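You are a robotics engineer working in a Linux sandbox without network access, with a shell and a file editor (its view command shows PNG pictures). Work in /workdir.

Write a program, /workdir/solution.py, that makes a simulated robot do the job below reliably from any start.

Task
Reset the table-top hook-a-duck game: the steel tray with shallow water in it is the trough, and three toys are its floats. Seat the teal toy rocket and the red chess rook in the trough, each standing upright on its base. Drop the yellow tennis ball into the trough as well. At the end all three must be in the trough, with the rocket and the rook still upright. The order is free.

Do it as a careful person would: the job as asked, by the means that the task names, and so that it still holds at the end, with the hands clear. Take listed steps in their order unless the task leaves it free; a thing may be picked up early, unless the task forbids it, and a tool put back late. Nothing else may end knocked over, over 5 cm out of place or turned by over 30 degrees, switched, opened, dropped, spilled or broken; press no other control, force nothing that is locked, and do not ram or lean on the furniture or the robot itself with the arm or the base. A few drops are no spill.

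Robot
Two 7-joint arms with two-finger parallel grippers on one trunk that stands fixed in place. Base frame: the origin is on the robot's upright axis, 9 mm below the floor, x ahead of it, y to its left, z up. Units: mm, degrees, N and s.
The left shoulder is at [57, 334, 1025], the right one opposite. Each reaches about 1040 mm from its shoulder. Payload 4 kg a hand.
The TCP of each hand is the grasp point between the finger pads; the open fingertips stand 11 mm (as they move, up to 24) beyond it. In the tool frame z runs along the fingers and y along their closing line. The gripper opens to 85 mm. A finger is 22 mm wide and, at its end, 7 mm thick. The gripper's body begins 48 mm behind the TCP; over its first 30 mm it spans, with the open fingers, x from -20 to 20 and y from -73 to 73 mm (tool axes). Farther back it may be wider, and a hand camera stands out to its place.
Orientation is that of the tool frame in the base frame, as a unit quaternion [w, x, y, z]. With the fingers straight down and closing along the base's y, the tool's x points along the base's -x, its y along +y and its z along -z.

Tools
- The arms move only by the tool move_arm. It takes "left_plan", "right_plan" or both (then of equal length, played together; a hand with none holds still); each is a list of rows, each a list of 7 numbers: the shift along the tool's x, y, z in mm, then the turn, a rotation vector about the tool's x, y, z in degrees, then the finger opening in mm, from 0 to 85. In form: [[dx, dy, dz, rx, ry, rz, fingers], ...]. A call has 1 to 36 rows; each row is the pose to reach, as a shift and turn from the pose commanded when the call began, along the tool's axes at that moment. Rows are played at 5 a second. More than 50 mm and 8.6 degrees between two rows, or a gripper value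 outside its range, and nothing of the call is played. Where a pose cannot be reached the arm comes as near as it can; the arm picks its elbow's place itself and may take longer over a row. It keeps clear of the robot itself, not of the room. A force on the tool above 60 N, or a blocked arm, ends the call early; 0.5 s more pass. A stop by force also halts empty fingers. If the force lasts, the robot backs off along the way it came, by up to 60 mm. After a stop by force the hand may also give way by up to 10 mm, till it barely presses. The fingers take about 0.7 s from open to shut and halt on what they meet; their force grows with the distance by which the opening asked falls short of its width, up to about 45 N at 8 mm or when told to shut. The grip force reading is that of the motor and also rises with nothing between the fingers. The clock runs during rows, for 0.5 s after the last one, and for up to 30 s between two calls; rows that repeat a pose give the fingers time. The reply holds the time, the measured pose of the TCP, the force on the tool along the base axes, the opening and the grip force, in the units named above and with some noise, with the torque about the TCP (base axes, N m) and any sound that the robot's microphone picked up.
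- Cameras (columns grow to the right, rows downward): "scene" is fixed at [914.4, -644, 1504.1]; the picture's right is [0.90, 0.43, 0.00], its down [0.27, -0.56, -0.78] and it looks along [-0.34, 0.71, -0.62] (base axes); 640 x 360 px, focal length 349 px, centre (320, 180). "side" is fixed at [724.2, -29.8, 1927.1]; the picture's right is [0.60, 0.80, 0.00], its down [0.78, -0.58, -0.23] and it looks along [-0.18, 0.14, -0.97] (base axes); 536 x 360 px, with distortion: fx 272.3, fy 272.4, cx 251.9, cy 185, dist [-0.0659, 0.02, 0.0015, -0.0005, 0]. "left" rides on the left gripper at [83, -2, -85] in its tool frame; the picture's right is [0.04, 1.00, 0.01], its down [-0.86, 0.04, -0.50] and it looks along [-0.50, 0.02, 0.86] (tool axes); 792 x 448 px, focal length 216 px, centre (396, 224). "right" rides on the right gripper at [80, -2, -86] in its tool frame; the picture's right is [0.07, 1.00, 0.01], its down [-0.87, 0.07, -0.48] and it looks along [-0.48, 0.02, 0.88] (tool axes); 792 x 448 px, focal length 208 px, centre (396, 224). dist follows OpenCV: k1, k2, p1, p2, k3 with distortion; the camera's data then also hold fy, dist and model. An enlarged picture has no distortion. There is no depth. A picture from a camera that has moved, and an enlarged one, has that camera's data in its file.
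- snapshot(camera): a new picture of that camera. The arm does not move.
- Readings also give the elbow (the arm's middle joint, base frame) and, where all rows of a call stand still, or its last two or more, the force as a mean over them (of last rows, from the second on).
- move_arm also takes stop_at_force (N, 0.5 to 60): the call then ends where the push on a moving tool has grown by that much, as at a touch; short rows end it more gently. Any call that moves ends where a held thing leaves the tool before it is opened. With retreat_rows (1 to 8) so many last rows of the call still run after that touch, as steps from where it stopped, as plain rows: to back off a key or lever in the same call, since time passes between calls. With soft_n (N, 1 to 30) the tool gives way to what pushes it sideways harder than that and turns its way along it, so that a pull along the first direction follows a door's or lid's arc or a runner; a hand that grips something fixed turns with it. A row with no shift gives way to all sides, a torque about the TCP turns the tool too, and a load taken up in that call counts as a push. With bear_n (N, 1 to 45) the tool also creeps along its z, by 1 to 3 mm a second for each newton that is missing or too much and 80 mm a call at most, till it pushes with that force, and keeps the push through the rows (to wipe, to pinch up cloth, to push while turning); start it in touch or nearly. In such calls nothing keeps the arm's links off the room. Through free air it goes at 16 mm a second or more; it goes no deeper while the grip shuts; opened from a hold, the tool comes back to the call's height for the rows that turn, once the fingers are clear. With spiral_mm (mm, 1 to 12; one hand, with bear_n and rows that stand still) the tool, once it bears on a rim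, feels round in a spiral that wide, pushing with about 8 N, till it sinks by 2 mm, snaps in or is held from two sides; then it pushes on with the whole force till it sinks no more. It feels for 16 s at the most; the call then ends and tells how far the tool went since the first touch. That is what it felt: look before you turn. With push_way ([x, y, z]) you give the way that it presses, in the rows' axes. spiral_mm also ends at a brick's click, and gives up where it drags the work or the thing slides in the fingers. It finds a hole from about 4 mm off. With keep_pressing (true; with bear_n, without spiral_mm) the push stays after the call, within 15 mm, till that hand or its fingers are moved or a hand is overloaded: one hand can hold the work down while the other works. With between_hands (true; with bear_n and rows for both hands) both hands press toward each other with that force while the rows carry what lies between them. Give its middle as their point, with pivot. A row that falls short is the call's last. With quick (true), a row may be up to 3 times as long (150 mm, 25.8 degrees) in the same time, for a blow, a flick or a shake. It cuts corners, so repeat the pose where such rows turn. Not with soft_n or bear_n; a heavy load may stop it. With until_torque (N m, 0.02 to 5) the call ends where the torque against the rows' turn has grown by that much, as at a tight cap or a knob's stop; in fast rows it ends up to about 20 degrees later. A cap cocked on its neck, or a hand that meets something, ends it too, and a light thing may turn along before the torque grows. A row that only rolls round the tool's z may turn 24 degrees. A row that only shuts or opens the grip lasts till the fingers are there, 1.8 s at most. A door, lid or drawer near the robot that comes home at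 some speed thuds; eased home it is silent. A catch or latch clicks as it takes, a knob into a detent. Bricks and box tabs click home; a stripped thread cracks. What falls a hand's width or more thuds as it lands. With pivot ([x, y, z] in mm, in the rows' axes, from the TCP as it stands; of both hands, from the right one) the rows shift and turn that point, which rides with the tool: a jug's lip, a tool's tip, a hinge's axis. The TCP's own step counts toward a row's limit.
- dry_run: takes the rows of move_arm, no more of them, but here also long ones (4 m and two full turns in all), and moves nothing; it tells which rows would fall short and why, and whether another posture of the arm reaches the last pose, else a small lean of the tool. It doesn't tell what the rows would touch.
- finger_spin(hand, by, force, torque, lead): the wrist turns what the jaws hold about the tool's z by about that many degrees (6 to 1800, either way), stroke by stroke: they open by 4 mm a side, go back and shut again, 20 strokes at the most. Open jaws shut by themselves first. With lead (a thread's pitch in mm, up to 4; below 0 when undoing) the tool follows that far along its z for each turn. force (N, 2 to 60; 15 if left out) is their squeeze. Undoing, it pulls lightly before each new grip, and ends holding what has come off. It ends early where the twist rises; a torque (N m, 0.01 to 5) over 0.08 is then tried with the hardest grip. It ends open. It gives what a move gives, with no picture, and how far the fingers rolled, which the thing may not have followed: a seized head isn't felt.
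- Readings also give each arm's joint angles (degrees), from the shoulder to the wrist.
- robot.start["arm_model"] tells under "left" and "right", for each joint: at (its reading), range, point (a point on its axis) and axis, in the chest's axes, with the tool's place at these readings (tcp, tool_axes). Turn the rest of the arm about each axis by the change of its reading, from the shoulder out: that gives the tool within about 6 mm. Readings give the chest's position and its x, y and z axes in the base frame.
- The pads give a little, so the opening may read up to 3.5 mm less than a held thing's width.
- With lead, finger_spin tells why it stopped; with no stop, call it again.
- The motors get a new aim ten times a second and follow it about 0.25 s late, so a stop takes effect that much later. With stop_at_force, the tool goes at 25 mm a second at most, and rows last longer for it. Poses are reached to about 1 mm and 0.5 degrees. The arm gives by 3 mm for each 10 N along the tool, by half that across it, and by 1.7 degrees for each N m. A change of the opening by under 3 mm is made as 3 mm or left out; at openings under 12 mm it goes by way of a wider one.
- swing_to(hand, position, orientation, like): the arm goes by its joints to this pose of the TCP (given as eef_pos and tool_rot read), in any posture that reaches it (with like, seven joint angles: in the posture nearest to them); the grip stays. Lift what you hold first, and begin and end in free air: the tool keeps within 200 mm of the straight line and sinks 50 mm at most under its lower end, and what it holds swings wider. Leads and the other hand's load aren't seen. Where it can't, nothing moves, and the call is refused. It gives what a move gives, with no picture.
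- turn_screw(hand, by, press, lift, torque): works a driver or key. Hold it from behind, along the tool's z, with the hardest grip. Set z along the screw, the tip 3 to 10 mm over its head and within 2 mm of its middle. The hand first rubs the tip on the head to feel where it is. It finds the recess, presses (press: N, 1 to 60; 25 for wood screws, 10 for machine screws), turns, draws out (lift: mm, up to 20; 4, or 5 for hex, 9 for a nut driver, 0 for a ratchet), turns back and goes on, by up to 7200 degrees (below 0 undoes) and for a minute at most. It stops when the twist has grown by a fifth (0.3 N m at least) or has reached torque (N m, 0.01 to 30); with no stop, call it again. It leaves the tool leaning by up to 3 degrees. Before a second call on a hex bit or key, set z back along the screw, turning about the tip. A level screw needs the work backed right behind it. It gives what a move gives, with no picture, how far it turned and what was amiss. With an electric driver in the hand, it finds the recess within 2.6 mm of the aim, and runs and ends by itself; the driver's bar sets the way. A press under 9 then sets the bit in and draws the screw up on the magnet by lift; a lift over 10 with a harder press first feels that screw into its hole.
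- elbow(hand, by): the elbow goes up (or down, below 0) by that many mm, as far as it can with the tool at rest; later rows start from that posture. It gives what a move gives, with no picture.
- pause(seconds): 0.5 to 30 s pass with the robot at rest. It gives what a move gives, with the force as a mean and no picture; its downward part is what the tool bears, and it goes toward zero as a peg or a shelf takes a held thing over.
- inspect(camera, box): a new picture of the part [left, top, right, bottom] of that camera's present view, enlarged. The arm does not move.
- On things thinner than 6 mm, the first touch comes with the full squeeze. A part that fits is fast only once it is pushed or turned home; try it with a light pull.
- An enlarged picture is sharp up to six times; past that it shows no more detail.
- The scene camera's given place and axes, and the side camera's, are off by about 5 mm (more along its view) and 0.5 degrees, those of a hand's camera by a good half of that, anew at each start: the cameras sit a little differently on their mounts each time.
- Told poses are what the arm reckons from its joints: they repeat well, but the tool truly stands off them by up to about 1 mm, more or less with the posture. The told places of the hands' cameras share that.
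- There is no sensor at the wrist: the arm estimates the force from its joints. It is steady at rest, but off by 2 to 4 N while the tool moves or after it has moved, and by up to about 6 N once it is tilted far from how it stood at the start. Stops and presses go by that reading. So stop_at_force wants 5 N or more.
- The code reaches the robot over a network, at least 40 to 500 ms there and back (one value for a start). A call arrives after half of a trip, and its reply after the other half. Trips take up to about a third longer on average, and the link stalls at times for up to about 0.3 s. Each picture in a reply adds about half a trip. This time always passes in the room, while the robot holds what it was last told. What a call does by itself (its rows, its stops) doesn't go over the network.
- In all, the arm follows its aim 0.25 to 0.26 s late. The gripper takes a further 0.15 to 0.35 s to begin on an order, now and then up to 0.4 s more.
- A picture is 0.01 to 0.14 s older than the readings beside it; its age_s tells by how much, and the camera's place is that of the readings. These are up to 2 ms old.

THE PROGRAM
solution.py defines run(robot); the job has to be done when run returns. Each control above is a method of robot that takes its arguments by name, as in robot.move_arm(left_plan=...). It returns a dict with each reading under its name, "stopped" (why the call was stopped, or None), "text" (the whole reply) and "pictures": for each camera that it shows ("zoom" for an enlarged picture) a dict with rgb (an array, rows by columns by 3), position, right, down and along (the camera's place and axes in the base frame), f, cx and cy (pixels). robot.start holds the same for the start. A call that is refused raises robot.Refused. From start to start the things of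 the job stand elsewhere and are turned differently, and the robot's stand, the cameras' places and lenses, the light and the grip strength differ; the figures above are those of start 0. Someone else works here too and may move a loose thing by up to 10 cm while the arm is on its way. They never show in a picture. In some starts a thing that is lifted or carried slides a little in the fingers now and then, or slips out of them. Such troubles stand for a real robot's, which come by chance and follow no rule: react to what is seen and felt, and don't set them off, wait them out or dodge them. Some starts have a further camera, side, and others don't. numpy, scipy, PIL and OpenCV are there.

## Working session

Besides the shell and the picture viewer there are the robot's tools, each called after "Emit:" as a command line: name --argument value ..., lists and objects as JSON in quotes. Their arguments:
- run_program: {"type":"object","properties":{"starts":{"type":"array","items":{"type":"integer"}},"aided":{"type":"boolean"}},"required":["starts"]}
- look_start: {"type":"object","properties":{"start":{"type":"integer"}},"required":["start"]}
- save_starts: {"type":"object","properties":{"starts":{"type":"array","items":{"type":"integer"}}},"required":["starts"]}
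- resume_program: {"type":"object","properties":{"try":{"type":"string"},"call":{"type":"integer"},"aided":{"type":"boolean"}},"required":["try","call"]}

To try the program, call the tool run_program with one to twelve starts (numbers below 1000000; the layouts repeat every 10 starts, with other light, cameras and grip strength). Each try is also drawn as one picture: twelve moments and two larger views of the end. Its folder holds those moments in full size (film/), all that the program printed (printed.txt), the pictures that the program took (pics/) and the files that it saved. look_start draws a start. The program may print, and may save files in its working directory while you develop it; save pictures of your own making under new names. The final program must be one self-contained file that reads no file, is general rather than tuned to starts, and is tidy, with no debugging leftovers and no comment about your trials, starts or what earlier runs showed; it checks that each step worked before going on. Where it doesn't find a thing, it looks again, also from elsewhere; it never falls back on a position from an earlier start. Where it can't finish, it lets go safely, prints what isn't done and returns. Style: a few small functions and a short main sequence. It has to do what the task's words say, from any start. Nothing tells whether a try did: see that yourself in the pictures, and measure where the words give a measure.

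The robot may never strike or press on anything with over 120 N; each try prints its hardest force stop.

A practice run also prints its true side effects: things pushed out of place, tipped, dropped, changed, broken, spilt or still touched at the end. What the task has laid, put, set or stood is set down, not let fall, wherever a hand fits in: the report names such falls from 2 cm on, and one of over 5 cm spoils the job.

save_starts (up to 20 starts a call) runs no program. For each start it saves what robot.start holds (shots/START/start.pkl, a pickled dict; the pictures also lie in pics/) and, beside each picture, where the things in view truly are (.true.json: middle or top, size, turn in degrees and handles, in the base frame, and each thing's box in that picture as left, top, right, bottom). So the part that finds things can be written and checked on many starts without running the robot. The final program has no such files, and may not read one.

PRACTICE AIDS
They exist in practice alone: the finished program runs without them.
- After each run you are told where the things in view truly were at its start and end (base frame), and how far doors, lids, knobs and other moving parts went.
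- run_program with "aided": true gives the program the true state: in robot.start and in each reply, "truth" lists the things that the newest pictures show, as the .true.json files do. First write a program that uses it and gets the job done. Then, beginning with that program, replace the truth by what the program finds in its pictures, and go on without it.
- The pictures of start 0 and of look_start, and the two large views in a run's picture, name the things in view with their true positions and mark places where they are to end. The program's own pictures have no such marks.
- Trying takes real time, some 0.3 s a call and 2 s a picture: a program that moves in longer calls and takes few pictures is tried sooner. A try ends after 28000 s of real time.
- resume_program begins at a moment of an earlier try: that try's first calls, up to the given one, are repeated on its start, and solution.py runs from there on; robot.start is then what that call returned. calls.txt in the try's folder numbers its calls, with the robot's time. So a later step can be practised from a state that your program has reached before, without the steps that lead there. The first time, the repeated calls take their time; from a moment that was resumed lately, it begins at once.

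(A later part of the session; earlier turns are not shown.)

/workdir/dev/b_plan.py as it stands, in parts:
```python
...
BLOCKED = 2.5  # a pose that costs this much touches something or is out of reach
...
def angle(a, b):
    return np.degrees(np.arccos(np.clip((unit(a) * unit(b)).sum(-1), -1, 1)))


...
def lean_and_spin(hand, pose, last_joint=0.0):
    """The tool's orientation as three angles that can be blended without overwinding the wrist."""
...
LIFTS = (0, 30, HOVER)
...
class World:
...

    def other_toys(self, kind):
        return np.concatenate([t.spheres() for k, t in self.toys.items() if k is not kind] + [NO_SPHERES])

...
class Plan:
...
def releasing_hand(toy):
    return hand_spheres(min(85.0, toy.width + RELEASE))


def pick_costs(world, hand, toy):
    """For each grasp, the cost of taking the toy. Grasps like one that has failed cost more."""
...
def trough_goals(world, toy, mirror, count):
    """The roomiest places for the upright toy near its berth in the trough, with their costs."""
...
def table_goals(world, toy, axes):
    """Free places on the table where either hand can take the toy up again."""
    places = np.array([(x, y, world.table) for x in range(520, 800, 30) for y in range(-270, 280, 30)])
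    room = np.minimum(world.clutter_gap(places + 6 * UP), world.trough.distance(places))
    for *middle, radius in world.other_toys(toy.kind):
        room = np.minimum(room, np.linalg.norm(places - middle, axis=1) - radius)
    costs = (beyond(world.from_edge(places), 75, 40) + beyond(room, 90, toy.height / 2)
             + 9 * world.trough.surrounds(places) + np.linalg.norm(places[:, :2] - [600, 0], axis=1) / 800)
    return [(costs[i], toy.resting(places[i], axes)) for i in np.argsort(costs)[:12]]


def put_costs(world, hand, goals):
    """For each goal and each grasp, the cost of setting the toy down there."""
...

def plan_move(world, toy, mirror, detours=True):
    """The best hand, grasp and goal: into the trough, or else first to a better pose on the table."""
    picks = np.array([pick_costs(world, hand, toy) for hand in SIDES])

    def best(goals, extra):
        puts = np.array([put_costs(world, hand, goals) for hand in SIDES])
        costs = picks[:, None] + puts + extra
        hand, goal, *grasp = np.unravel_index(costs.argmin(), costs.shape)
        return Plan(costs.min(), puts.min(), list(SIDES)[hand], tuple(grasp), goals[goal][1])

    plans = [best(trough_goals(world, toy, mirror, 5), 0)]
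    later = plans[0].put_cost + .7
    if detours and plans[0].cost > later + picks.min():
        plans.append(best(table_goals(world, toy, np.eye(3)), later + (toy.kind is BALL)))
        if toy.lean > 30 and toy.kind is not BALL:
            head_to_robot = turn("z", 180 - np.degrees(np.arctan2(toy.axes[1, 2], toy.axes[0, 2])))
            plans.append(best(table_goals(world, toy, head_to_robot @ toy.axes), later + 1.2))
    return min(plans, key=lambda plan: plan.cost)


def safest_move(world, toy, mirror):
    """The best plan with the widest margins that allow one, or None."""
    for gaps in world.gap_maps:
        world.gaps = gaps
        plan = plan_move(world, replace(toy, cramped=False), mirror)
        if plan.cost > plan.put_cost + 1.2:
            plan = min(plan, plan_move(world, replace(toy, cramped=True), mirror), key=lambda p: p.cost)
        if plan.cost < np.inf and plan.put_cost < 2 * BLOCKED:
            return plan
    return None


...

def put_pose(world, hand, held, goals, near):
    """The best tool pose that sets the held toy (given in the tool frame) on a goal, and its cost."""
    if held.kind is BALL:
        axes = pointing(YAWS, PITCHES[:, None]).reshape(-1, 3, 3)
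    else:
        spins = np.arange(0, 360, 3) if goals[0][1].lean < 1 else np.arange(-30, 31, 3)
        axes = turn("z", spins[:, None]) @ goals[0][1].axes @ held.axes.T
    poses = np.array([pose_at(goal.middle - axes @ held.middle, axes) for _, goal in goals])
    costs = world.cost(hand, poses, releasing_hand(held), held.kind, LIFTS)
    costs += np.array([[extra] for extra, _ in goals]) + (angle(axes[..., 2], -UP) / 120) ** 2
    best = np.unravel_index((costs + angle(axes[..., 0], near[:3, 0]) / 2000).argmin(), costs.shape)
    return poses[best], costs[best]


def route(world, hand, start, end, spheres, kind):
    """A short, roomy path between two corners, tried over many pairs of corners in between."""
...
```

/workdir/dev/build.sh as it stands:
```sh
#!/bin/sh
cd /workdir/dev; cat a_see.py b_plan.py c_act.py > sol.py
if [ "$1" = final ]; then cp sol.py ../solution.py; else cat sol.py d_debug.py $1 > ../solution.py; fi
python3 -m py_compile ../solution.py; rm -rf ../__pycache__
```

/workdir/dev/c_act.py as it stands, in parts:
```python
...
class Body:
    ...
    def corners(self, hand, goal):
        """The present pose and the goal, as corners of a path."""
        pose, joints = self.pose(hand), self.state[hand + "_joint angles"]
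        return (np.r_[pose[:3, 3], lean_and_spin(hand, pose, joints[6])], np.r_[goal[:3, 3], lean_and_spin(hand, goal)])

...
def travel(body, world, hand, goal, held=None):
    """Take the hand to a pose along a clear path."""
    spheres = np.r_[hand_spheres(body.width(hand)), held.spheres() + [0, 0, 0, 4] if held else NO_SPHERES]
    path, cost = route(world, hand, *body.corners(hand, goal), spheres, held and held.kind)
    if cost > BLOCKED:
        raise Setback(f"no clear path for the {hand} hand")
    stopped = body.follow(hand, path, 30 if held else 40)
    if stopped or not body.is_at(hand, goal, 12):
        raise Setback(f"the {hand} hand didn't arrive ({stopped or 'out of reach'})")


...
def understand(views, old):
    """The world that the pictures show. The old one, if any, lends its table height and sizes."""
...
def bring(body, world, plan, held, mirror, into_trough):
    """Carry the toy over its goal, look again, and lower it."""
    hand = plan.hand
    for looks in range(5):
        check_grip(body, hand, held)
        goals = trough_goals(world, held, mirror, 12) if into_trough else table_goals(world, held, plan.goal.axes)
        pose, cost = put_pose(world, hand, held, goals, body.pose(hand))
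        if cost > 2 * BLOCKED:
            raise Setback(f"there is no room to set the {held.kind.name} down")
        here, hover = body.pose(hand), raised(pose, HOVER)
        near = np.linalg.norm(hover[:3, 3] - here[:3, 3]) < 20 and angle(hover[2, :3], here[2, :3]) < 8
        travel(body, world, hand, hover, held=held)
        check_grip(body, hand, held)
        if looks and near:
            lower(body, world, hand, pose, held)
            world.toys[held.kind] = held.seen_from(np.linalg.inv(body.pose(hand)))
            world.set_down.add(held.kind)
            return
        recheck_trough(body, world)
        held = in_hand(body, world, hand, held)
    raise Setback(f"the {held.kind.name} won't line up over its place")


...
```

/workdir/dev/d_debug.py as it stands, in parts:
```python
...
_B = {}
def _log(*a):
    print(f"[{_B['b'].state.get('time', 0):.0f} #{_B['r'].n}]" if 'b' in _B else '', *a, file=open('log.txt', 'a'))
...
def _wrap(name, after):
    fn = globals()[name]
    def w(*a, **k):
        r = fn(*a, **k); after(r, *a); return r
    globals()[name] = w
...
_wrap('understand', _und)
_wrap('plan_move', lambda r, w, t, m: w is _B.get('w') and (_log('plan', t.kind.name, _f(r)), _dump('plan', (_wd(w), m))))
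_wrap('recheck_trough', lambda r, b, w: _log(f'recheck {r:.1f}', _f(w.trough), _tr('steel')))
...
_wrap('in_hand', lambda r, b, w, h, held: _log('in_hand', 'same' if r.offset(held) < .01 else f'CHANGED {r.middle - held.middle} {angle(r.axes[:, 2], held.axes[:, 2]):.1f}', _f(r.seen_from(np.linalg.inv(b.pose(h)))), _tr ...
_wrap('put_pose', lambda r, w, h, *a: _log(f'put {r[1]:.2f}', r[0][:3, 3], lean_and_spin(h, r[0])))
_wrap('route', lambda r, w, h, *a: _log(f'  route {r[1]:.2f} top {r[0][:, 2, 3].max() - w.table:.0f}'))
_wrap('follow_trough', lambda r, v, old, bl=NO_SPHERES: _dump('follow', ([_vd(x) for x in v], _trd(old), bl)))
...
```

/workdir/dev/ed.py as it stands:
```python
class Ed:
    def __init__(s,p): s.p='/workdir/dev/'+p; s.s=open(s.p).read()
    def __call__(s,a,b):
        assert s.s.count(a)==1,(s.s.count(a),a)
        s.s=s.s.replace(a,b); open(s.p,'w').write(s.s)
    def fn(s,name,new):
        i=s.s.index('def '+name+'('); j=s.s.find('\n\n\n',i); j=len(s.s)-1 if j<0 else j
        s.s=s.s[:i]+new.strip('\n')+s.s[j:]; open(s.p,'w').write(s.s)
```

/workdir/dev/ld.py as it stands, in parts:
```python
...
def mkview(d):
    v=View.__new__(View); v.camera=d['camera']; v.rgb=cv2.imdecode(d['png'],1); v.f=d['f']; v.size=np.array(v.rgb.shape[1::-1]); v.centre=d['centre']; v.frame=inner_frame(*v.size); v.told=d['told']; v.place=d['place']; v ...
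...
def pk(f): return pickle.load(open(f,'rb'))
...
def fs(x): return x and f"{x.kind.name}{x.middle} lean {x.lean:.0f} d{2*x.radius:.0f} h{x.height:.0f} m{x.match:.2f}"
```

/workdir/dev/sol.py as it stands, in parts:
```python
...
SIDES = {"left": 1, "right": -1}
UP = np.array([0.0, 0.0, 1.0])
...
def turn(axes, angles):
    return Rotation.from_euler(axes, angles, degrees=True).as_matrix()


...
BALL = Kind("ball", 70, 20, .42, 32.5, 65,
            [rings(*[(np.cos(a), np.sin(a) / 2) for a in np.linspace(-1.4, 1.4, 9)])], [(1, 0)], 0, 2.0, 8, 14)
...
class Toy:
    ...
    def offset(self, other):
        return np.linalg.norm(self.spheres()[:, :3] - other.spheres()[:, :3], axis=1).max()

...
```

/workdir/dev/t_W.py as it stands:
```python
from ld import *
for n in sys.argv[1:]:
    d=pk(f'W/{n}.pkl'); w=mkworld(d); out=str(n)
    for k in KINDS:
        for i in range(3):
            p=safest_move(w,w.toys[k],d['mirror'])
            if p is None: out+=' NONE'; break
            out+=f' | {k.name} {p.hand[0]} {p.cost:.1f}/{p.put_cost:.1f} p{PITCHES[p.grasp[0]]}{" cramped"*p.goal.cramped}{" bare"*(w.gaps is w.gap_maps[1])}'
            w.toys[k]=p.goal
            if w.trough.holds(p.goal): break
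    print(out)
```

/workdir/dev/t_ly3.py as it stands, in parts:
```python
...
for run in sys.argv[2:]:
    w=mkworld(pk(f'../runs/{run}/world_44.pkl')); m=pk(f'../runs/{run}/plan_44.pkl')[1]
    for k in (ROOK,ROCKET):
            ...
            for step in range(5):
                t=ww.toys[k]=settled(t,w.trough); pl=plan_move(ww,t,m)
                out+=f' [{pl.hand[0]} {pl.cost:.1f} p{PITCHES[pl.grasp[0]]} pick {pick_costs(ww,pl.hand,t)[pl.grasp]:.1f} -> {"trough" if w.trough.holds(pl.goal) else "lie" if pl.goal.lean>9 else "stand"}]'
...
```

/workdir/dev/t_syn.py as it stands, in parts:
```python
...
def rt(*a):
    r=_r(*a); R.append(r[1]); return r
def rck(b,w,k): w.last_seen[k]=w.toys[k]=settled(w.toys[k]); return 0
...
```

```bash
cd /workdir/dev && python3 - <<'E'
from ed import Ed
e=Ed('b_plan.py')
e.fn('plan_move','''
def plan_move(world, toy, mirror, detours=True):
    """The best hand, grasp and goal: into the trough, or else first to a better pose on the table."""
    def picks(pose):
        return np.array([pick_costs(world, hand, pose) for hand in SIDES])[:, None]

    def puts(goals):
        return np.array([put_costs(world, hand, goals) for hand in SIDES])

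    def best(goals, costs):
        hand, goal, *grasp = np.unravel_index(costs.argmin(), costs.shape)
        return Plan(costs.min(), to_berths.min(), list(SIDES)[hand], tuple(grasp), goals[goal][1])

    berths = trough_goals(world, toy, mirror, 5)
    from_here, to_berths = picks(toy), puts(berths)
    plans, toll = [best(berths, from_here + to_berths)], 1.7 if toy.kind is BALL else .7
    if detours and plans[0].cost > from_here.min() + to_berths.min() + toll:
        stands = [(cost + (picks(goal) + to_berths).min(), goal) for cost, goal in table_goals(world, toy, np.eye(3))]
        plans.append(best(stands, from_here + puts(stands) + toll))
        if toy.lean > 30:
            head_to_robot = turn("z", 180 - np.degrees(np.arctan2(toy.axes[1, 2], toy.axes[0, 2])))
            beds, onward = table_goals(world, toy, head_to_robot @ toy.axes), min(cost for cost, _ in stands)
            plans.append(best(beds, from_here + puts(beds) + onward + 2.5 * toll))
    return min(plans, key=lambda plan: plan.cost)
''')
e('"""Free places on the table where either hand can take the toy up again."""','"""Free places for the toy on the table, between the hands, with their costs."""')
e('''def put_pose(''','''def goals_now(world, plan, held, mirror, into_trough):
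    """Goals for the toy in the hand. On the table, the planned one is preferred."""
    if into_trough:
        return trough_goals(world, held, mirror, 12)
    goals = table_goals(world, held, plan.goal.axes)
    return [(cost + min(goal.offset(plan.goal) / 30, 1.5), goal) for cost, goal in goals]


def put_pose(''')
e=Ed('c_act.py')
e("""        goals = trough_goals(world, held, mirror, 12) if into_trough else table_goals(world, held, plan.goal.axes)
        pose, cost = put_pose(world, hand, held, goals, body.pose(hand))
""","""        pose, cost = put_pose(world, hand, held, goals_now(world, plan, held, mirror, into_trough), body.pose(hand))
""")
E
./build.sh; (OMP_NUM_THREADS=1 timeout 500 python3 t_syn.py '[19,15,35,39,18,*range(60,76)]' > /tmp/a.txt 2>&1 & (python3 t_W.py 86 82; sed -i "s#mkworld(pk(f'../runs/{run}/world_44.pkl')); m=pk(f'../runs/{run}/plan_44.pkl')\[1\]#mkworld(pk(f'W/{run}.pkl')); m=pk(f'W/{run}.pkl')['mirror']#; s#settled(t,w.trough); pl=plan_move(ww,t,m)#settled(t); pl=safest_move(ww,t,m)\n                if not pl: out+=' NONE'; break#" t_ly3.py; timeout 450 python3 t_ly3.py 3 85 86) > /tmp/b.txt 2>&1; wait); cat /tmp/a.txt /tmp/b.txt | cut -c1-190
```

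```text
19 OK  route 1.4 roo:r3.4/60 roo:l0.6/-15 roc:l0.1/35 bal:r2.3/45 bal:l0.2/35
15 OK  route 2.3 roo:l1.4/20 roc:l0.3/-30 bal:r4.5/50 bal:l0.1/0
35 OK  route 0.1 roo:l0.6/35 roc:l0.1/15 bal:r2.4/25 bal:l0.1/-10
39 OK  route 0.3 roo:l1.0/25 roc:r1.0/15 roc:l0.0/20 bal:r1.4/50
18 OK  route 1.0 roo:l2.3/45 roc:r0.5/20 bal:r0.8/40
60 OK  route 0.0 roo:l0.6/20 roc:r0.0/10 bal:r0.3/25
61 OK  route 0.3 roo:r1.1/40 roc:l0.0/10 bal:r1.2/45
62 OK  route 0.5 roo:l0.8/-10 roc:l0.1/30 bal:l0.6/40
63 OK  route 0.1 roo:r0.4/15 roc:l0.0/10 bal:r0.5/30
64 OK  route 0.6 roo:l0.5/-25 roc:l0.0/0 bal:l0.9/45
65 OK  route 0.1 roo:l0.3/20 roc:l0.0/15 bal:r0.5/25
66 OK  route 0.2 roo:l0.3/-20 roc:r1.2/-30 roc:l0.1/30 bal:l1.0/45
67 OK  route 0.7 roo:l0.4/35 roc:r1.5/-45 roc:l0.0/0 bal:r2.2/-45 bal:l0.1/0
68 OK  route 0.2 roo:l0.4/-20 roc:l0.0/10 bal:l0.4/50
69 OK  route 1.1 roo:l0.8/30 roc:l0.0/15 bal:l2.4/40
70 OK  route 0.6 roo:l0.5/-20 roc:r0.5/15 bal:r0.6/35
71 OK  route 0.2 roo:r1.3/40 roc:l0.3/35 bal:r1.1/40
72 OK  route 0.1 roo:l0.4/20 roc:l0.0/10 bal:l1.1/45
73 OK  route 0.8 roo:l0.4/15 roc:l0.0/10 bal:l1.5/50
74 OK  route 0.5 roo:r0.9/50 roc:l0.2/25 bal:l1.3/45
75 OK  route 0.5 roo:l0.3/20 roc:l0.0/15 bal:r1.3/-45
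86 | rook r 1.5/0.2 p45 | rocket l 0.0/0.0 p5 | ball r 2.0/0.0 p35 | ball l 0.0/0.0 p-15
82 | rook l 0.3/0.3 p15 | rocket l 0.0/0.0 p-15 | ball l 1.4/0.2 p45
85 rook [814.  80.] head 170 in=False: [l 3.5 p-80 pick 0.7 -> lie] [l 0.8 p50 pick 0.1 -> trough]
85 rook [ 775. -280.] head -105 in=False: [r 0.8 p50 pick 0.1 -> trough]
85 rook [592. 239.] head -123 in=False: [l 3.5 p70 pick inf -> stand] [l 0.3 p-20 pick 0.3 -> trough]
85 rook [745. 233.] head 154 in=False: [l 5.5 p-90 pick inf -> lie] [r 1.9 p50 pick 1.4 -> trough]
85 rook [638. 157.] head 105 in=True: [l 5.1 p70 pick inf -> stand] [l 0.3 p-20 pick 0.3 -> trough]
85 rook [725. 106.] head -158 in=True: [r 3.9 p60 pick inf -> stand] [l 0.3 p-20 pick 0.3 -> trough]
85 rocket [707. 299.] head 74 in=False: [l 1.5 p55 pick 0.2 -> stand] [l 0.0 p-20 pick 0.0 -> trough]
85 rocket [780. 213.] head 19 in=False: [l 4.1 p100 pick 0.4 -> lie] [r 1.3 p55 pick 0.1 -> stand] [l 0.0 p-20 pick 0.0 -> trough]
85 rocket [591. 258.] head 46 in=False: [l 1.4 p55 pick 0.1 -> stand] [l 0.0 p-20 pick 0.0 -> trough]
85 rocket [618.  20.] head -54 in=False: [r 3.5 p-90 pick 0.6 -> lie] [r 1.8 p-50 pick 0.7 -> stand] [l 0.0 p-20 pick 0.0 -> trough]
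85 rocket [683.  97.] head -93 in=True: [l 4.5 p-110 pick 1.5 -> lie] [r 1.2 p55 pick 0.4 -> stand] [l 0.0 p-20 pick 0.0 -> trough]
85 rocket [667. 118.] head -33 in=True: [l 4.3 p100 pick 0.7 -> lie] [r 1.3 p55 pick 0.1 -> stand] [l 0.0 p-20 pick 0.0 -> trough]
86 rook [ 679. -239.] head -163 in=False: [l 1.6 p-30 pick 0.9 -> trough]
86 rook [824.  66.] head -92 in=False: [l 5.9 p-110 pick inf -> lie] [r 1.1 p50 pick 0.4 -> trough]
86 rook [788. 233.] head 91 in=True: [l 8.4 p-90 pick inf -> lie] [r 1.1 p50 pick 0.4 -> trough]
86 rook [709. -93.] head -137 in=False: [r 3.8 p45 pick inf -> trough]
86 rook [744. 250.] head 32 in=True: [l 4.4 p-110 pick 2.6 -> lie] [r 1.1 p50 pick 0.4 -> trough]
86 rook [777. 205.] head 71 in=True: [l 3.5 p80 pick 1.2 -> stand] [l 0.5 p35 pick 0.1 -> trough]
86 rocket [657. 134.] head -42 in=False: [r 3.8 p-110 pick 0.8 -> lie] [l 0.6 p-35 pick 0.3 -> trough]
86 rocket [577. 199.] head -22 in=False: [l 2.2 p80 pick 0.5 -> stand] [l 0.1 p25 pick 0.1 -> trough]
86 rocket [ 698. -294.] head 23 in=False: [r 3.2 p90 pick 0.3 -> lie] [r 1.1 p-50 pick 0.1 -> stand] [l 0.0 p-10 pick 0.0 -> trough]
86 rocket [657. 251.] head 85 in=False: NONE
86 rocket [777. 214.] head 95 in=True: [l 3.3 p80 pick 2.0 -> stand] [l 0.1 p25 pick 0.3 -> trough]
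86 rocket [789. 225.] head -78 in=True: [l 4.5 p-90 pick 2.4 -> lie] [r 1.1 p55 pick 0.4 -> stand] [l 0.0 p-10 pick 0.0 -> trough]
```

```bash
cd /workdir/dev && python3 - <<'E'
from ed import Ed
e=Ed('b_plan.py')
e('''    def other_toys(self, kind):''','''    def by_margin(self):
        """This world with ever smaller margins round tall things."""
        for gaps in self.gap_maps:
            bolder = copy.copy(self)
            bolder.gaps = gaps
            yield bolder

    def other_toys(self, kind):''')
e.fn('safest_move','''
def safest_move(world, toy, mirror):
    """The best plan with the widest margins that allow one, or None."""
    for space in world.by_margin():
        plan = plan_move(space, replace(toy, cramped=False), mirror)
        if plan.cost > plan.put_cost + 1.2:
            plan = min(plan, plan_move(space, replace(toy, cramped=True), mirror), key=lambda p: p.cost)
        if plan.cost < np.inf and plan.put_cost < 2 * BLOCKED:
            return plan
    return None
''')
e('''on a goal, and its cost."""''','''on a goal, or None."""')
i=e.s.index("    costs = world.cost(hand, poses, releasing_hand(held)"); j=e.s.index("def route(")
e(e.s[i:j],'''    extras = np.array([[extra] for extra, _ in goals]) + (angle(axes[..., 2], -UP) / 120) ** 2
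    extras += angle(axes[..., 0], near[:3, 0]) / 2000
    for space in world.by_margin():
        costs = extras + space.cost(hand, poses, releasing_hand(held), held.kind, LIFTS)
        if costs.min() < 2 * BLOCKED:
            return poses[np.unravel_index(costs.argmin(), costs.shape)]
    return None


''')
e('''tried over many pairs of corners in between."""''','''tried over many pairs of corners in between, or None."""''')
i=e.s.index("    costs = np.concatenate([world.cost(hand, some")
e(e.s[i:],'''    for space in world.by_margin():
        costs = np.concatenate([space.cost(hand, some, spheres, kind) for some in np.array_split(paths, 10)])
        costs = costs.max(1) + 2 * costs.mean(1) + detour / 1500
        if costs.min() < np.inf:
            return paths[costs.argmin()]
    return None
''')
e=Ed('c_act.py')
e("""    path, cost = route(world, hand, *body.corners(hand, goal), spheres, held and held.kind)
    if cost > BLOCKED:""","""    path = route(world, hand, *body.corners(hand, goal), spheres, held and held.kind)
    if path is None:""")
e("""        pose, cost = put_pose(""","""        pose = put_pose(""")
e("""        if cost > 2 * BLOCKED:
""","""        if pose is None:
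""")
e=Ed('d_debug.py')
e("""_log(f'put {r[1]:.2f}', r[0][:3, 3], lean_and_spin(h, r[0])))""","""_log('put None') if r is None else _log(f'put {w.cost(h, r[None], releasing_hand(a[0]), a[0].kind, LIFTS)[0]:.2f}', r[:3, 3], lean_and_spin(h, r)))""")
e("""_log(f'  route {r[1]:.2f} top {r[0][:, 2, 3].max() - w.table:.0f}'))""","""r is not None and _log(f'  route {w.cost(h, r, *a[2:]).max():.2f} top {r[:, 2, 3].max() - w.table:.0f}'))""")
e("""_wrap('plan_move', lambda r, w, t, m: w is _B.get('w') and""","""_wrap('safest_move', lambda r, w, t, m:""")
e("""lean {x.goal.lean:.0f}\"""","""lean {x.goal.lean:.0f} cramped {x.goal.cramped}\"""")
e=Ed('t_syn.py')
e("R.append(r[1])","R.append(9 if r is None else a[0].cost(a[1],r,*a[4:]).max())")
E
./build.sh; (OMP_NUM_THREADS=1 timeout 500 python3 t_syn.py '[19,15,35]' > /tmp/a.txt 2>&1 & OMP_NUM_THREADS=1 python3 t_syn.py '[67,76,77,78]' > /tmp/b.txt 2>&1; wait); cat /tmp/a.txt /tmp/b.txt | cut -c1-190; awk 'length>120{print FILENAME": "FNR}' a_see.py b_plan.py c_act.py; python3 - <<'E'
import ast,re,collections
s=open('/workdir/dev/sol.py').read(); c=collections.Counter(re.findall(r'[A-Za-z_]\w*',s))
for n in ast.walk(ast.parse(s)):
    nm=getattr(n,'name',None) or (n.id if isinstance(n,ast.Name) else None) or (n.arg if isinstance(n,ast.arg) else None)
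    if nm and c[nm]==1 and nm not in dir(__builtins__): print('once:',nm)
E
python3 - <<'E'
from ld import *
V=[mkview(d) for d in pk(glob.glob('../runs/015_start92/views_4*.pkl')[0])]; w=understand(V,None); print(w.table,[fs(t) for t in w.toys.values()])
V=[mkview(d) for d in pk('../runs/012_start89/views_44.pkl')]; w=understand(V,None)
V=[mkview(d) for d in pk('../runs/012_start89/views_171.pkl')]; w=understand(V,w); print(w.table,[fs(t) for t in w.toys.values()])
E
```

```text
19 OK  route 1.4 roo:r3.4/60 roo:l0.6/-15 roc:l0.1/35 bal:r2.3/45 bal:l0.2/35
15 OK  route 2.3 roo:l1.4/20 roc:l0.3/-30 bal:r4.5/50 bal:l0.1/0
35 OK  route 0.1 roo:l0.6/35 roc:l0.1/15 bal:r2.4/25 bal:l0.1/-10
67 OK  route 0.7 roo:l0.4/35 roc:r1.5/-45 roc:l0.0/0 bal:r2.2/-45 bal:l0.1/0
76 OK  route 0.9 roo:l0.3/-20 roc:r0.0/10 bal:r0.3/40
77 OK  route 0.7 roo:l0.4/35 roc:l0.0/0 bal:l1.1/70
78 OK  route 0.2 roo:l0.5/20 roc:l0.0/0 bal:r1.0/35
once: run
once: numpy
731.6225605655226 ['rook[568.07 119.17 758.12] lean 0 d29 h53 m0.92', 'rocket[546.58 415.82 776.36] lean 0 d48 h85 m0.83', 'ball[914.09  32.5  766.81] lean 0 d70 h70 m0.95']
654.3083141128504 ['rook[688.53  31.42 690.69] lean 0 d27 h47 m0.86', 'rocket[616.65  63.82 675.98] lean 98 d47 h81 m0.90', 'ball[911.05 -66.63 690.48] lean 0 d67 h67 m0.92']  File "<stdin>", line 42
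    ''')
    ^
SyntaxError: unterminated triple-quoted string literal (detected at line 57)
```

```bash
cd /workdir/dev; ls; wc -l a_see.py b_plan.py c_act.py d_debug.py; cat build.sh; cat a_see.py
```

```text
W
a.py
a_see.py
ab.py
b_plan.py
build.sh
c_act.py
collect.py
d_debug.py
ds.py
ed.py
ld.py
lg.sh
mkw.py
mont.py
p1.py
p2.py
p2b.py
p3.py
pics.py
sm.py
sol.py
sol_old.py
t2.py
t_W.py
t_ball.py
t_band.py
t_cov.py
t_dist.py
t_f.py
t_f2.py
t_fp.py
t_gh.py
t_ly.py
t_ly2.py
t_ly3.py
t_mem.py
t_plan.py
t_see.py
t_see2.py
t_syn.py
t_und.py
x_slip.py
  486 a_see.py
  354 b_plan.py
  431 c_act.py
   58 d_debug.py
 1329 total
#!/bin/sh
cd /workdir/dev; cat a_see.py b_plan.py c_act.py > sol.py
if [ "$1" = final ]; then cp sol.py ../solution.py; else cat sol.py d_debug.py $1 > ../solution.py; fi
python3 -m py_compile ../solution.py; rm -rf ../__pycache__
"""Reset the hook-a-duck game: stand the rook and the rocket in the trough, then add the ball.

The hand cameras survey the table. The pictures give the cameras' mounting errors, a map of
the clutter, the trough and the toys. Each toy is then moved along a clear path, with a fresh
look before it is gripped, before it is lowered and after it is let go. Units: mm and degrees.
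"""
import copy
import itertools
from dataclasses import dataclass, replace
from functools import cache, cached_property

import cv2
import numpy as np
from scipy import ndimage
from scipy.optimize import least_squares, minimize
from scipy.spatial.transform import Rotation, Slerp

SIDES = {"left": 1, "right": -1}
UP = np.array([0.0, 0.0, 1.0])
NO_SPHERES = np.zeros((0, 4))  # spheres are rows of x, y, z and radius
MAP_CORNER, MAP_CELL, MAP_SHAPE = np.array([400.0, -520.0]), 2.0, (350, 560)
MAP_CELLS = MAP_CORNER + MAP_CELL * np.moveaxis(np.indices(MAP_SHAPE), 0, -1)
ALL_CELLS = np.ones(MAP_SHAPE, bool)
GOOD_MATCH, SURE_MATCH, GOOD_RIM = 0.76, 0.8, 0.33


# ---------------------------------------------------------------- shapes

def turn(axes, angles):
    return Rotation.from_euler(axes, angles, degrees=True).as_matrix()


def rings(*profile):
    """Points on circles round the z axis, one circle for each (radius, height)."""
    a = np.linspace(0, 2 * np.pi, 16, endpoint=False)
    return np.concatenate([np.c_[r * np.cos(a), r * np.sin(a), np.full(16, z)] for r, z in profile])


@dataclass(frozen=True, eq=False)
class Kind:
    """What a toy looks like. Parts and spheres are in units of its radius and its height."""
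    name: str
    hue: float
    hue_range: float
    saturation: float
    radius: float
    height: float
    parts: list        # convex pieces, about the toy's middle
    spheres: list      # (radius, height) of spheres that stand in for it when planning
    grip_at: float     # height on its axis where the pads take it
    grip_width: float
    grip_depth: float  # mm from the TCP toward the fingertips
    grip_spare: float  # mm by which the fingers come wider than that


FIN = np.array([(r, t, z) for r, z in ((.36, -.46), (1, -.5), (.91, -.26), (.44, -.08)) for t in (-.05, .05)])
ROOK = Kind("rook", 1, 17, .42, 16.5, 56,
            [rings((1, -.5), (1, -.4)), rings((.72, -.4), (.45, .21)), rings((.79, .21), (.79, .45), (.68, .5))],
            [(1, -.35), (.7, 0), (.85, .3)], .3, 1.6, 9, 24)
ROCKET = Kind("rocket", 182, 20, .27, 28, 94,
              [rings((.4, -.41), (.5, -.1), (.49, .11), (.32, .32), (.08, .5))]
              + [FIN @ turn("z", a) for a in (0, 90, 180, 270)],
              [(1, -.38), (.52, -.05), (.52, .12), (.36, .3), (.2, .44)], .04, 1.0, 13, 24)
BALL = Kind("ball", 70, 20, .42, 32.5, 65,
            [rings(*[(np.cos(a), np.sin(a) / 2) for a in np.linspace(-1.4, 1.4, 9)])], [(1, 0)], 0, 2.0, 8, 14)
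KINDS = (ROOK, ROCKET, BALL)


@dataclass
class Toy:
    kind: Kind
    middle: np.ndarray
    axes: np.ndarray
    radius: float
    height: float
    match: float = 0.0
    cramped: bool = False  # to be taken by the middle, with the fingers barely open

    @property
    def lean(self):
        return np.degrees(np.arccos(np.clip(self.axes[2, 2], -1, 1)))

    @property
    def bottom(self):
        return np.concatenate(self.parts())[:, 2].min()

    @property
    def width(self):
        return self.kind.grip_width * self.radius

    @property
    def opening(self):
        return min(85.0, self.width + (13 if self.cramped else self.kind.grip_spare))

    def seen_from(self, pose):
        """The same toy in the frame of this pose."""
        return replace(self, middle=(self.middle - pose[:3, 3]) @ pose[:3, :3], axes=pose[:3, :3].T @ self.axes)

    def resting(self, place, axes):
        """The same toy, turned to these axes, with its lowest point as high as the place."""
        return replace(self, middle=place - UP * replace(self, middle=0 * UP, axes=axes).bottom, axes=axes)

    def offset(self, other):
        return np.linalg.norm(self.spheres()[:, :3] - other.spheres()[:, :3], axis=1).max()

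    def parts(self):
        return [self.middle + (p * [self.radius, self.radius, self.height]) @ self.axes.T for p in self.kind.parts]

    def spheres(self):
        radii, heights = np.transpose(self.kind.spheres)
        return np.c_[self.middle + np.outer(heights * self.height, self.axes[:, 2]), radii * self.radius]


@dataclass
class Trough:
    rim: np.ndarray    # middle of the rim
    yaw: float
    half: np.ndarray   # half length and half width
    depth: float = 0.0
    match: float = 0.0

    def local(self, points):
        return (points - self.rim) @ turn("z", self.yaw)

    def outline(self, share=.82):
        """Points along the four straight sides of the rim, and the sides' directions."""
        t, one = np.linspace(-share, share, 24), np.ones(24)
        sides = np.array([np.c_[t, one], np.c_[t, -one], np.c_[one, t], np.c_[-one, t]]) * self.half
        axes = turn("z", self.yaw).T
        return self.rim + sides @ axes[:2], axes[[0, 0, 1, 1], None]

    def distance(self, points):
        """Distance to the walls."""
        local = self.local(points)
        out = abs(local[..., :2]) - self.half
        flat = np.linalg.norm(np.maximum(out, 0), axis=-1) - np.minimum(out.max(-1), 0)
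        return np.hypot(flat, np.maximum(local[..., 2], 0)) - 2

    def spheres(self):
        rim = self.outline(1)[0].reshape(-1, 3)
        return np.array([[x, y, z - down, 3] for x, y, z in rim for down in np.arange(0, self.depth, 6)])

    def surrounds(self, points, margin=0):
        return np.all(abs(self.local(points)[..., :2]) < self.half + margin, axis=-1)

    def holds(self, toy):
        return bool(self.surrounds(toy.middle) and toy.middle[2] < self.rim[2])


# ---------------------------------------------------------------- pictures

def blur(image, sigma):
    return cv2.GaussianBlur(image, (0, 0), sigma)


@cache
def inner_frame(width, height):
    return np.pad(np.ones((height - 12, width - 12), np.float32), 6)


class View:
    """A picture with its camera's pose."""

    def __init__(self, camera, picture):
        self.camera, self.rgb, self.f = camera, picture["rgb"], picture["f"]
        self.size = np.array(self.rgb.shape[1::-1])
        self.frame = inner_frame(*self.size)
        self.centre = np.array([picture["cx"], picture["cy"]]) - 0.5
        self.told = np.array(picture["position"]), np.array([picture[k] for k in ("right", "down", "along")])
        self.place, self.axes = self.told

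    def correct(self, mount):
        """Apply a mounting error: a shift and a turn in the camera's own axes."""
        place, axes = self.told
        self.place, self.axes = place + mount[:3] @ axes, turn("xyz", mount[3:]) @ axes

    def project(self, points):
        local = (points - self.place) @ self.axes.T
        return self.centre + self.f * local[..., :2] / np.maximum(local[..., 2:], 1.0)

    def sees(self, points):
        pixels = self.project(points)
        return np.all((pixels > 0) & (pixels < self.size - 1), axis=-1)

    def hidden(self, points, spheres):
        """Which points lie behind any of the spheres."""
        ways, middles = points[..., None, :] - self.place, spheres[:, :3] - self.place
        share = np.clip((ways * middles).sum(-1) / (ways ** 2).sum(-1), .3, 1)
        return np.any(np.linalg.norm(share[..., None] * ways - middles, axis=-1) < spheres[:, 3], axis=-1)

    def rays(self, pixels):
        rays = np.c_[(pixels - self.centre) / self.f, np.ones(len(pixels))] @ self.axes
        return rays / np.linalg.norm(rays, axis=1, keepdims=True)

    def resample(self, image, corner, column_step, row_step, shape, border=cv2.BORDER_CONSTANT):
        """The image as it falls on a flat grid in the room."""
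        lens = np.array([[self.f, 0, self.centre[0]], [0, self.f, self.centre[1]], [0, 0, 1]])
        to_pixels = lens @ self.axes @ np.c_[column_step, row_step, corner - self.place]
        return cv2.warpPerspective(image, to_pixels, shape[::-1], borderMode=border,
                                   flags=cv2.INTER_LINEAR | cv2.WARP_INVERSE_MAP)

    def on_level(self, image, z, coarse=1, border=cv2.BORDER_CONSTANT):
        cell, shape = MAP_CELL * coarse, tuple(n // coarse for n in MAP_SHAPE)
        return self.resample(image, np.r_[MAP_CORNER, z], [0, cell, 0], [cell, 0, 0], shape, border)

    @cached_property
    def grey(self):
        return blur(np.sqrt(self.rgb.mean(2, dtype=np.float32)), 0.8)

    @cached_property
    def hsv(self):
        """Hue, saturation and value in 255ths, with the colour cast taken out."""
        pixels = self.rgb[::4, ::4].reshape(-1, 3) + 1.0
        top = pixels.max(1)
        greys = np.r_[pixels[(np.ptp(pixels, axis=1) < .3 * top) & (top > 60) & (top < 250)], [[1, 1, 1]]]
        cast = np.median(greys / greys.mean(1, keepdims=True), axis=0)
        hsv = cv2.cvtColor(blur(self.rgb / np.float32(255 * cast), 0.6), cv2.COLOR_RGB2HSV)
        return cv2.convertScaleAbs(hsv * np.float32([255 / 360, 255, 255]))

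    def mask(self, kind, shaded=False):
        """Where the toy's colour shows. In the trough's shade it is dim, and tinted by its neighbours."""
        hue, saturation, value = cv2.split(self.hsv / np.float32(255))
        slack = 2 if shaded else 1
        near = abs((360 * hue - kind.hue + 180) % 360 - 180) < kind.hue_range * slack
        return np.float32(near & (saturation > kind.saturation - .04 * shaded) & (saturation * value > .05 / slack))


def ray_gaps(a, b, pixels_a, pixels_b):
    """By how many milliradians the rays through matching pixels miss each other."""
    base = (b.place - a.place) / np.linalg.norm(b.place - a.place)
    rays = b.rays(pixels_b)
    across_a, across_b = np.cross(base, a.rays(pixels_a)), np.cross(base, rays)
    return 1000 * (across_a * rays).sum(1) / np.sqrt((across_a ** 2 + across_b ** 2).sum(1))


def matching_pixels(views):
    sift = cv2.SIFT_create(1200)
    found = [(v, *sift.detectAndCompute(cv2.cvtColor(v.rgb, cv2.COLOR_RGB2GRAY), None)) for v in views]
    for (a, spots_a, looks_a), (b, spots_b, looks_b) in itertools.combinations([f for f in found if len(f[1]) > 8], 2):
        pairs = [(spots_a[m.queryIdx].pt, spots_b[m.trainIdx].pt)
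                 for m, other in cv2.BFMatcher().knnMatch(looks_a, looks_b, k=2) if m.distance < .72 * other.distance]
        if len(pairs) >= 8 and np.linalg.norm(a.place - b.place) > 30:
            pixels_a, pixels_b = np.swapaxes(pairs, 0, 1) - 0.25
            likely = abs(ray_gaps(a, b, pixels_a, pixels_b)) < 40
            yield a, b, pixels_a[likely], pixels_b[likely]


def mounting_errors(views):
    """For each camera, the small shift and turn that makes all the pictures agree."""
    pairs, cameras = list(matching_pixels(views)), sorted({v.camera for v in views})
    usual = np.outer([1 if c in SIDES else 1.8 for c in cameras], [3, 3, 5, .3, .3, .3])

    def misfit(x):
        for view in views:
            view.correct((x.reshape(-1, 6) * usual)[cameras.index(view.camera)])
        return np.concatenate([ray_gaps(*pair) for pair in pairs] + [np.repeat(.3 * x, 100)])

    x = np.zeros(usual.size)
    for tolerance in (5, 1):
        x = least_squares(misfit, x, loss="cauchy", f_scale=tolerance, max_nfev=15).x
    misfit(x)
    return dict(zip(cameras, x.reshape(-1, 6) * usual))


def cells_near(point, distance):
    return np.linalg.norm(MAP_CELLS - point[:2], axis=-1) < distance


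def climb(score, steps, tries):
    """Offsets near zero at which the score is highest, and that score."""
    n = len(steps)
    best = minimize(lambda x: -score(x * steps), np.zeros(n), method="Nelder-Mead",
                    options={"initial_simplex": np.eye(n + 1, n), "maxfev": tries, "xatol": .03, "fatol": 1e-3})
    return best.x * steps, -best.fun


# ---------------------------------------------------------------- clutter

def agreement(views, z):
    """For every second map cell, how well the pictures' detail agrees at this height."""
    total, squares, count = np.zeros((3, *MAP_SHAPE), np.float32)
    for view in views:
        flat, seen = view.on_level(view.grey, z, border=cv2.BORDER_REPLICATE), view.on_level(view.frame, z)
        detail = blur(flat, 0.8) - blur(flat, 2)
        detail *= seen / np.sqrt(blur(detail ** 2, 2.5) + .03 ** 2)
        total += detail
        squares += detail ** 2
        count += seen
    return blur((total ** 2 - squares) / (count * (count - 1) + 14), 2.5)[::2, ::2].copy()


def height_map(views, table):
    """Height above the table of what stands in each map cell; NaN where nothing shows."""
    levels = np.arange(-60, 380, 4.0)
    scores = np.array([agreement(views, table + level) for level in levels])
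    best = scores.max(0)
    patches, count = ndimage.label((scores > .17) & (scores > .6 * best))
    weight = np.bincount(patches[scores > .2], scores[scores > .2] - .2, count + 1)
    solid = (patches > 0) & (weight > 3)[patches]
    top = len(levels) - 1 - solid[::-1].argmax(0)
    near_top = np.arange(len(levels))[:, None, None] >= top - 3
    heights = np.where(solid.any(0), levels[(scores * (solid & near_top)).argmax(0)], np.nan)
    return heights.repeat(2, 0).repeat(2, 1)


# ---------------------------------------------------------------- finding the trough

def edge_field(image, faint):
    """Edge directions as complex numbers of doubled angle, so that contrast has no sign."""
    slope = cv2.Sobel(image, cv2.CV_32F, 1, 0) + 1j * cv2.Sobel(image, cv2.CV_32F, 0, 1)
    power = abs(slope) ** 2
    return slope ** 2 / (power + blur(power, 3) + faint ** 2)


def trough_guesses(views, levels, halves, where=ALL_CELLS):
    """The likeliest level rectangles of these heights and sizes, with their middles in these map cells."""
    fields = []
    for z in levels:
        edges = sum(edge_field(v.on_level(v.grey, z, border=cv2.BORDER_REPLICATE), .8) * v.on_level(v.frame, z)
                    for v in views)
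        fields.append(edges / (sum(v.on_level(v.frame, z) for v in views) + 1))
    fields = np.array(fields)
    level = abs(fields).argmax(0)
    field = np.take_along_axis(fields, level[None], 0)[0]
    guesses = []
    for yaw, half in itertools.product(range(0, 180, 4), halves):
        cells = np.round(Trough(np.zeros(3), yaw, half).outline()[0][..., :2] / MAP_CELL).astype(int)
        along = blur(np.float32((field * np.exp(2j * np.radians(yaw))).real), 1)
        score = np.where(where, 0.0, -4.0)
        for side, sign in zip(cells, (1, 1, -1, -1)):
            kernel = np.zeros((131, 131), np.float32)
            kernel[tuple((side + 65).T)] = sign / len(side)
            score += np.sqrt(np.maximum(cv2.filter2D(along, -1, kernel, borderType=cv2.BORDER_CONSTANT), 0))
        at = np.array(np.unravel_index(score.argmax(), score.shape))
        under = ndimage.map_coordinates(level, (cells.reshape(-1, 2) + at).T, order=0)
        rim = np.r_[MAP_CELLS[tuple(at)], levels[int(np.median(under))]]
        guesses.append(Trough(rim, yaw, half, match=score.max()))
    return sorted(guesses, key=lambda g: -g.match)[:4]


def fit_trough(views, guess, blockers=NO_SPHERES, resize=False):
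    """Shift the rim till it lies on edges wherever the pictures show it."""
    fields, outline = [], guess.outline()[0]
    for view in views:
        shrink = min(1, np.linalg.norm(guess.rim - view.place) / view.f / 1.2)
        small = cv2.resize(view.grey, None, fx=shrink, fy=shrink, interpolation=cv2.INTER_AREA)
        shown = view.sees(outline) & ~view.hidden(outline, blockers)
        if shown.any():
            fields.append((view, shrink, ndimage.gaussian_filter(edge_field(small, .8), 1), shown))

    def moved(x):
        x = np.r_[x, 0, 0, 0]
        return replace(guess, rim=guess.rim + x[[0, 1, 3]], yaw=guess.yaw + x[2], half=guess.half + x[4:6])

    def score(x):
        points, ways = moved(x).outline()
        sides, count = np.zeros(4), np.full(4, 16)
        for view, shrink, field, shown in fields:
            pixels = view.project(points)
            way = (view.project(points + ways) - pixels) @ [1, 1j]
            edge = ndimage.map_coordinates(field, np.moveaxis((pixels[..., ::-1] + .5) * shrink - .5, -1, 0), order=1)
            sides -= (shown * edge * np.conj(way / abs(way)) ** 2).real.sum(1)
            count += shown.sum(1)
        return np.sqrt(np.maximum(sides / count, 0)).mean() ** 2

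    x, match = climb(score, np.full(6 if resize else 3, 2.0), 400)
    return replace(moved(x), match=match)


def find_trough(views, table):
    guesses = trough_guesses(views, table + np.arange(54, 90, 3), np.outer(np.arange(68, 90, 3), [1, .81]))
    trough = max((fit_trough(views, guess, resize=True) for guess in guesses), key=lambda t: t.match)
    return replace(trough, depth=trough.rim[2] - table)


def follow_trough(views, old, blockers=NO_SPHERES):
    """The trough where it was, unless it shows much better somewhere near."""
    same = fit_trough(views, old, blockers)
    if same.match > GOOD_RIM:
        return same
    guesses = trough_guesses(views, [old.rim[2]], [old.half], cells_near(old.rim, 130))
    new = max((fit_trough(views, guess, blockers) for guess in guesses), key=lambda t: t.match)
    new = replace(new, depth=old.depth, yaw=old.yaw + (new.yaw - old.yaw + 90) % 180 - 90)
    return new if new.match > same.match + .12 else same


# ---------------------------------------------------------------- finding the toys

def colour_lumps(views, kind, low, high, where=ALL_CELLS):
    """Middles of the toy-sized lumps of space that most pictures show in the toy's colour."""
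    cell = 2 * MAP_CELL

    def in_space(view, image):
        return np.dstack([view.on_level(image, z, 2) for z in np.arange(low, high, cell)])

    share = sum(in_space(v, v.mask(kind)) for v in views) / (sum(in_space(v, v.frame) for v in views) + 1)
    core = kind.radius * kind.grip_width / cell / 4
    lump = ndimage.gaussian_filter(share ** 3, core) - 1.5 * ndimage.gaussian_filter(share ** 3, 2.5 * core)
    lump *= where[::2, ::2, None]
    peaks = np.argwhere((lump == ndimage.maximum_filter(lump, 11)) & (lump > max(.01, .25 * lump.max())))
    return [np.r_[MAP_CORNER, low] + peak * cell for peak in sorted(peaks, key=lambda p: -lump[tuple(p)])[:6]]


class Outlines:
    """Cut-outs of a toy's colour round one place, to compare with its outline in some pose."""
    SIZE = 96

    def __init__(self, views, toy, trough=None, blockers=NO_SPHERES):
        self.walls, self.blockers = trough.spheres() if trough else NO_SPHERES, blockers
        self.shaded = bool(trough and trough.surrounds(toy.middle) and toy.bottom < trough.rim[2] - 20)
        self.cuts = [self.cut(view, toy) for view in views if view.sees(toy.middle)]

    def cut(self, view, toy):
        """What the blockers and the steel walls hide doesn't count, and what the walls mirror counts little."""
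        step, way = (toy.height + 50) / self.SIZE, toy.middle - view.place
        across = np.linalg.svd(way[None])[2][1:] * step
        corner = toy.middle - across.sum(0) * self.SIZE / 2
        to_cut = np.linalg.inv(np.c_[across.T, corner - view.place])
        mask, seen = (view.resample(image, corner, *across, (self.SIZE, self.SIZE))
                      for image in (view.mask(toy.kind, self.shaded), view.frame))
        seam = cv2.getStructuringElement(cv2.MORPH_ELLIPSE, (9, 9) if toy.kind is BALL else (3, 3))
        mask = cv2.morphologyEx(mask, cv2.MORPH_CLOSE, seam) * seen

        def paint(image, spheres, nearest, farthest, value):
            for (u, v, depth), radius in zip((spheres[:, :3] - view.place) @ to_cut.T, spheres[:, 3]):
                if nearest < depth < farthest:
                    cv2.circle(image, (int(u / depth), int(v / depth)), int(radius / depth / step) + 2, value, -1)
            return image

        core = paint(np.pad(np.ones((24, 24), np.uint8), 36), toy.spheres() * [1, 1, 1, .4], 0, 9, 1)
        patches = ndimage.label(mask > .3)[0]
        mask *= np.isin(patches, patches[core > 0]) & (patches > 0)
        seen = np.maximum(paint(paint(seen, self.walls, .15, 1, 0), self.blockers, .5, 1, 0), mask)
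        return view.place, to_cut, mask, seen, paint(np.ones_like(mask), self.walls, .15, 9, .15)

    def overlaps(self, toy, spill=1.0):
        """For each picture, how well the colour fills the outline. Spill weighs the colour outside it."""
        parts, overlaps = toy.parts(), []
        for place, to_cut, mask, seen, trust in self.cuts:
            drawn = np.zeros((3 * self.SIZE, 3 * self.SIZE), np.uint8)
            for part in parts:
                p = (part - place) @ to_cut.T
                cv2.fillConvexPoly(drawn, cv2.convexHull(np.int32(48 * p[:, :2] / p[:, 2:] + 16)), 255, shift=4)
            drawn = cv2.resize(drawn, mask.shape, interpolation=cv2.INTER_AREA) * seen / 255
            shared = np.minimum(drawn, mask)
            overlaps.append(shared.sum() / ((drawn + spill * trust * (mask - shared)).sum() + 1))
        return np.array(overlaps)

    def fit(self, toy, tilt=False, resize=0.0, tries=250):
        """Shift and turn the toy to fit. Outside the trough its size may change by this share."""
        shaped, growth = toy.kind is not BALL, .06 * (resize > 0 and not self.shaded)
        steps = np.array([4, 4, 4, 20 * (toy.kind is ROCKET), *[10 * (tilt and shaped)] * 2, growth, growth * shaped])

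        def moved(x):
            full = np.zeros(8)
            full[steps > 0] = x
            wider, taller = 1 + np.clip([full[6], full[6] + full[7]], -resize, resize)
            return replace(toy, middle=toy.middle + full[:3], axes=toy.axes @ turn("zxy", full[3:6]),
                           radius=toy.radius * wider, height=toy.height * taller)

        return self.best(moved, steps[steps > 0], tries)

    def best(self, moved, steps, tries=250):
        """The toy that fits best among moved(offsets). Its match is that of the best third of the pictures."""
        if len(self.cuts) < 2:
            return replace(moved(0 * steps), match=0.0)
        best = moved(climb(lambda x: np.mean(self.overlaps(moved(x)) ** 2), steps, tries)[0])
        return replace(best, match=np.sort(self.overlaps(best))[-max(2, len(self.cuts) // 3 + 1):].mean())


def fit_any_pose(outlines, toy, resize):
    """Fit the toy near its place, whether it stands or lies."""
    poses = [turn("z", 0), turn("z", 45)]
    if toy.kind is not BALL:
        poses += [turn("x", 180)] + [turn("zyz", [45, 95, heading]) for heading in range(0, 360, 45)]
    rough = sorted((outlines.fit(replace(toy, axes=axes), tries=60) for axes in poses), key=lambda t: -t.match)
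    return max((outlines.fit(t, True, resize, 500) for t in rough[:3]), key=lambda t: t.match - .06 * (t.lean > 135))


def find_toy(views, kind, places, known=None, trough=None, blockers=NO_SPHERES):
    """The toy, at the one of these places where it fits best, or None."""
    size = (known.radius, known.height) if known else (kind.radius, kind.height)
    resize, least = (.1, SURE_MATCH) if known else (.2, GOOD_MATCH)
    toys = [Toy(kind, middle, np.eye(3), *size) for middle in places]
    fits = [fit_any_pose(Outlines(views, toy, trough, blockers), toy, resize) for toy in toys]
    return max((toy for toy in fits if toy.match > least), key=lambda toy: toy.match, default=None)
```

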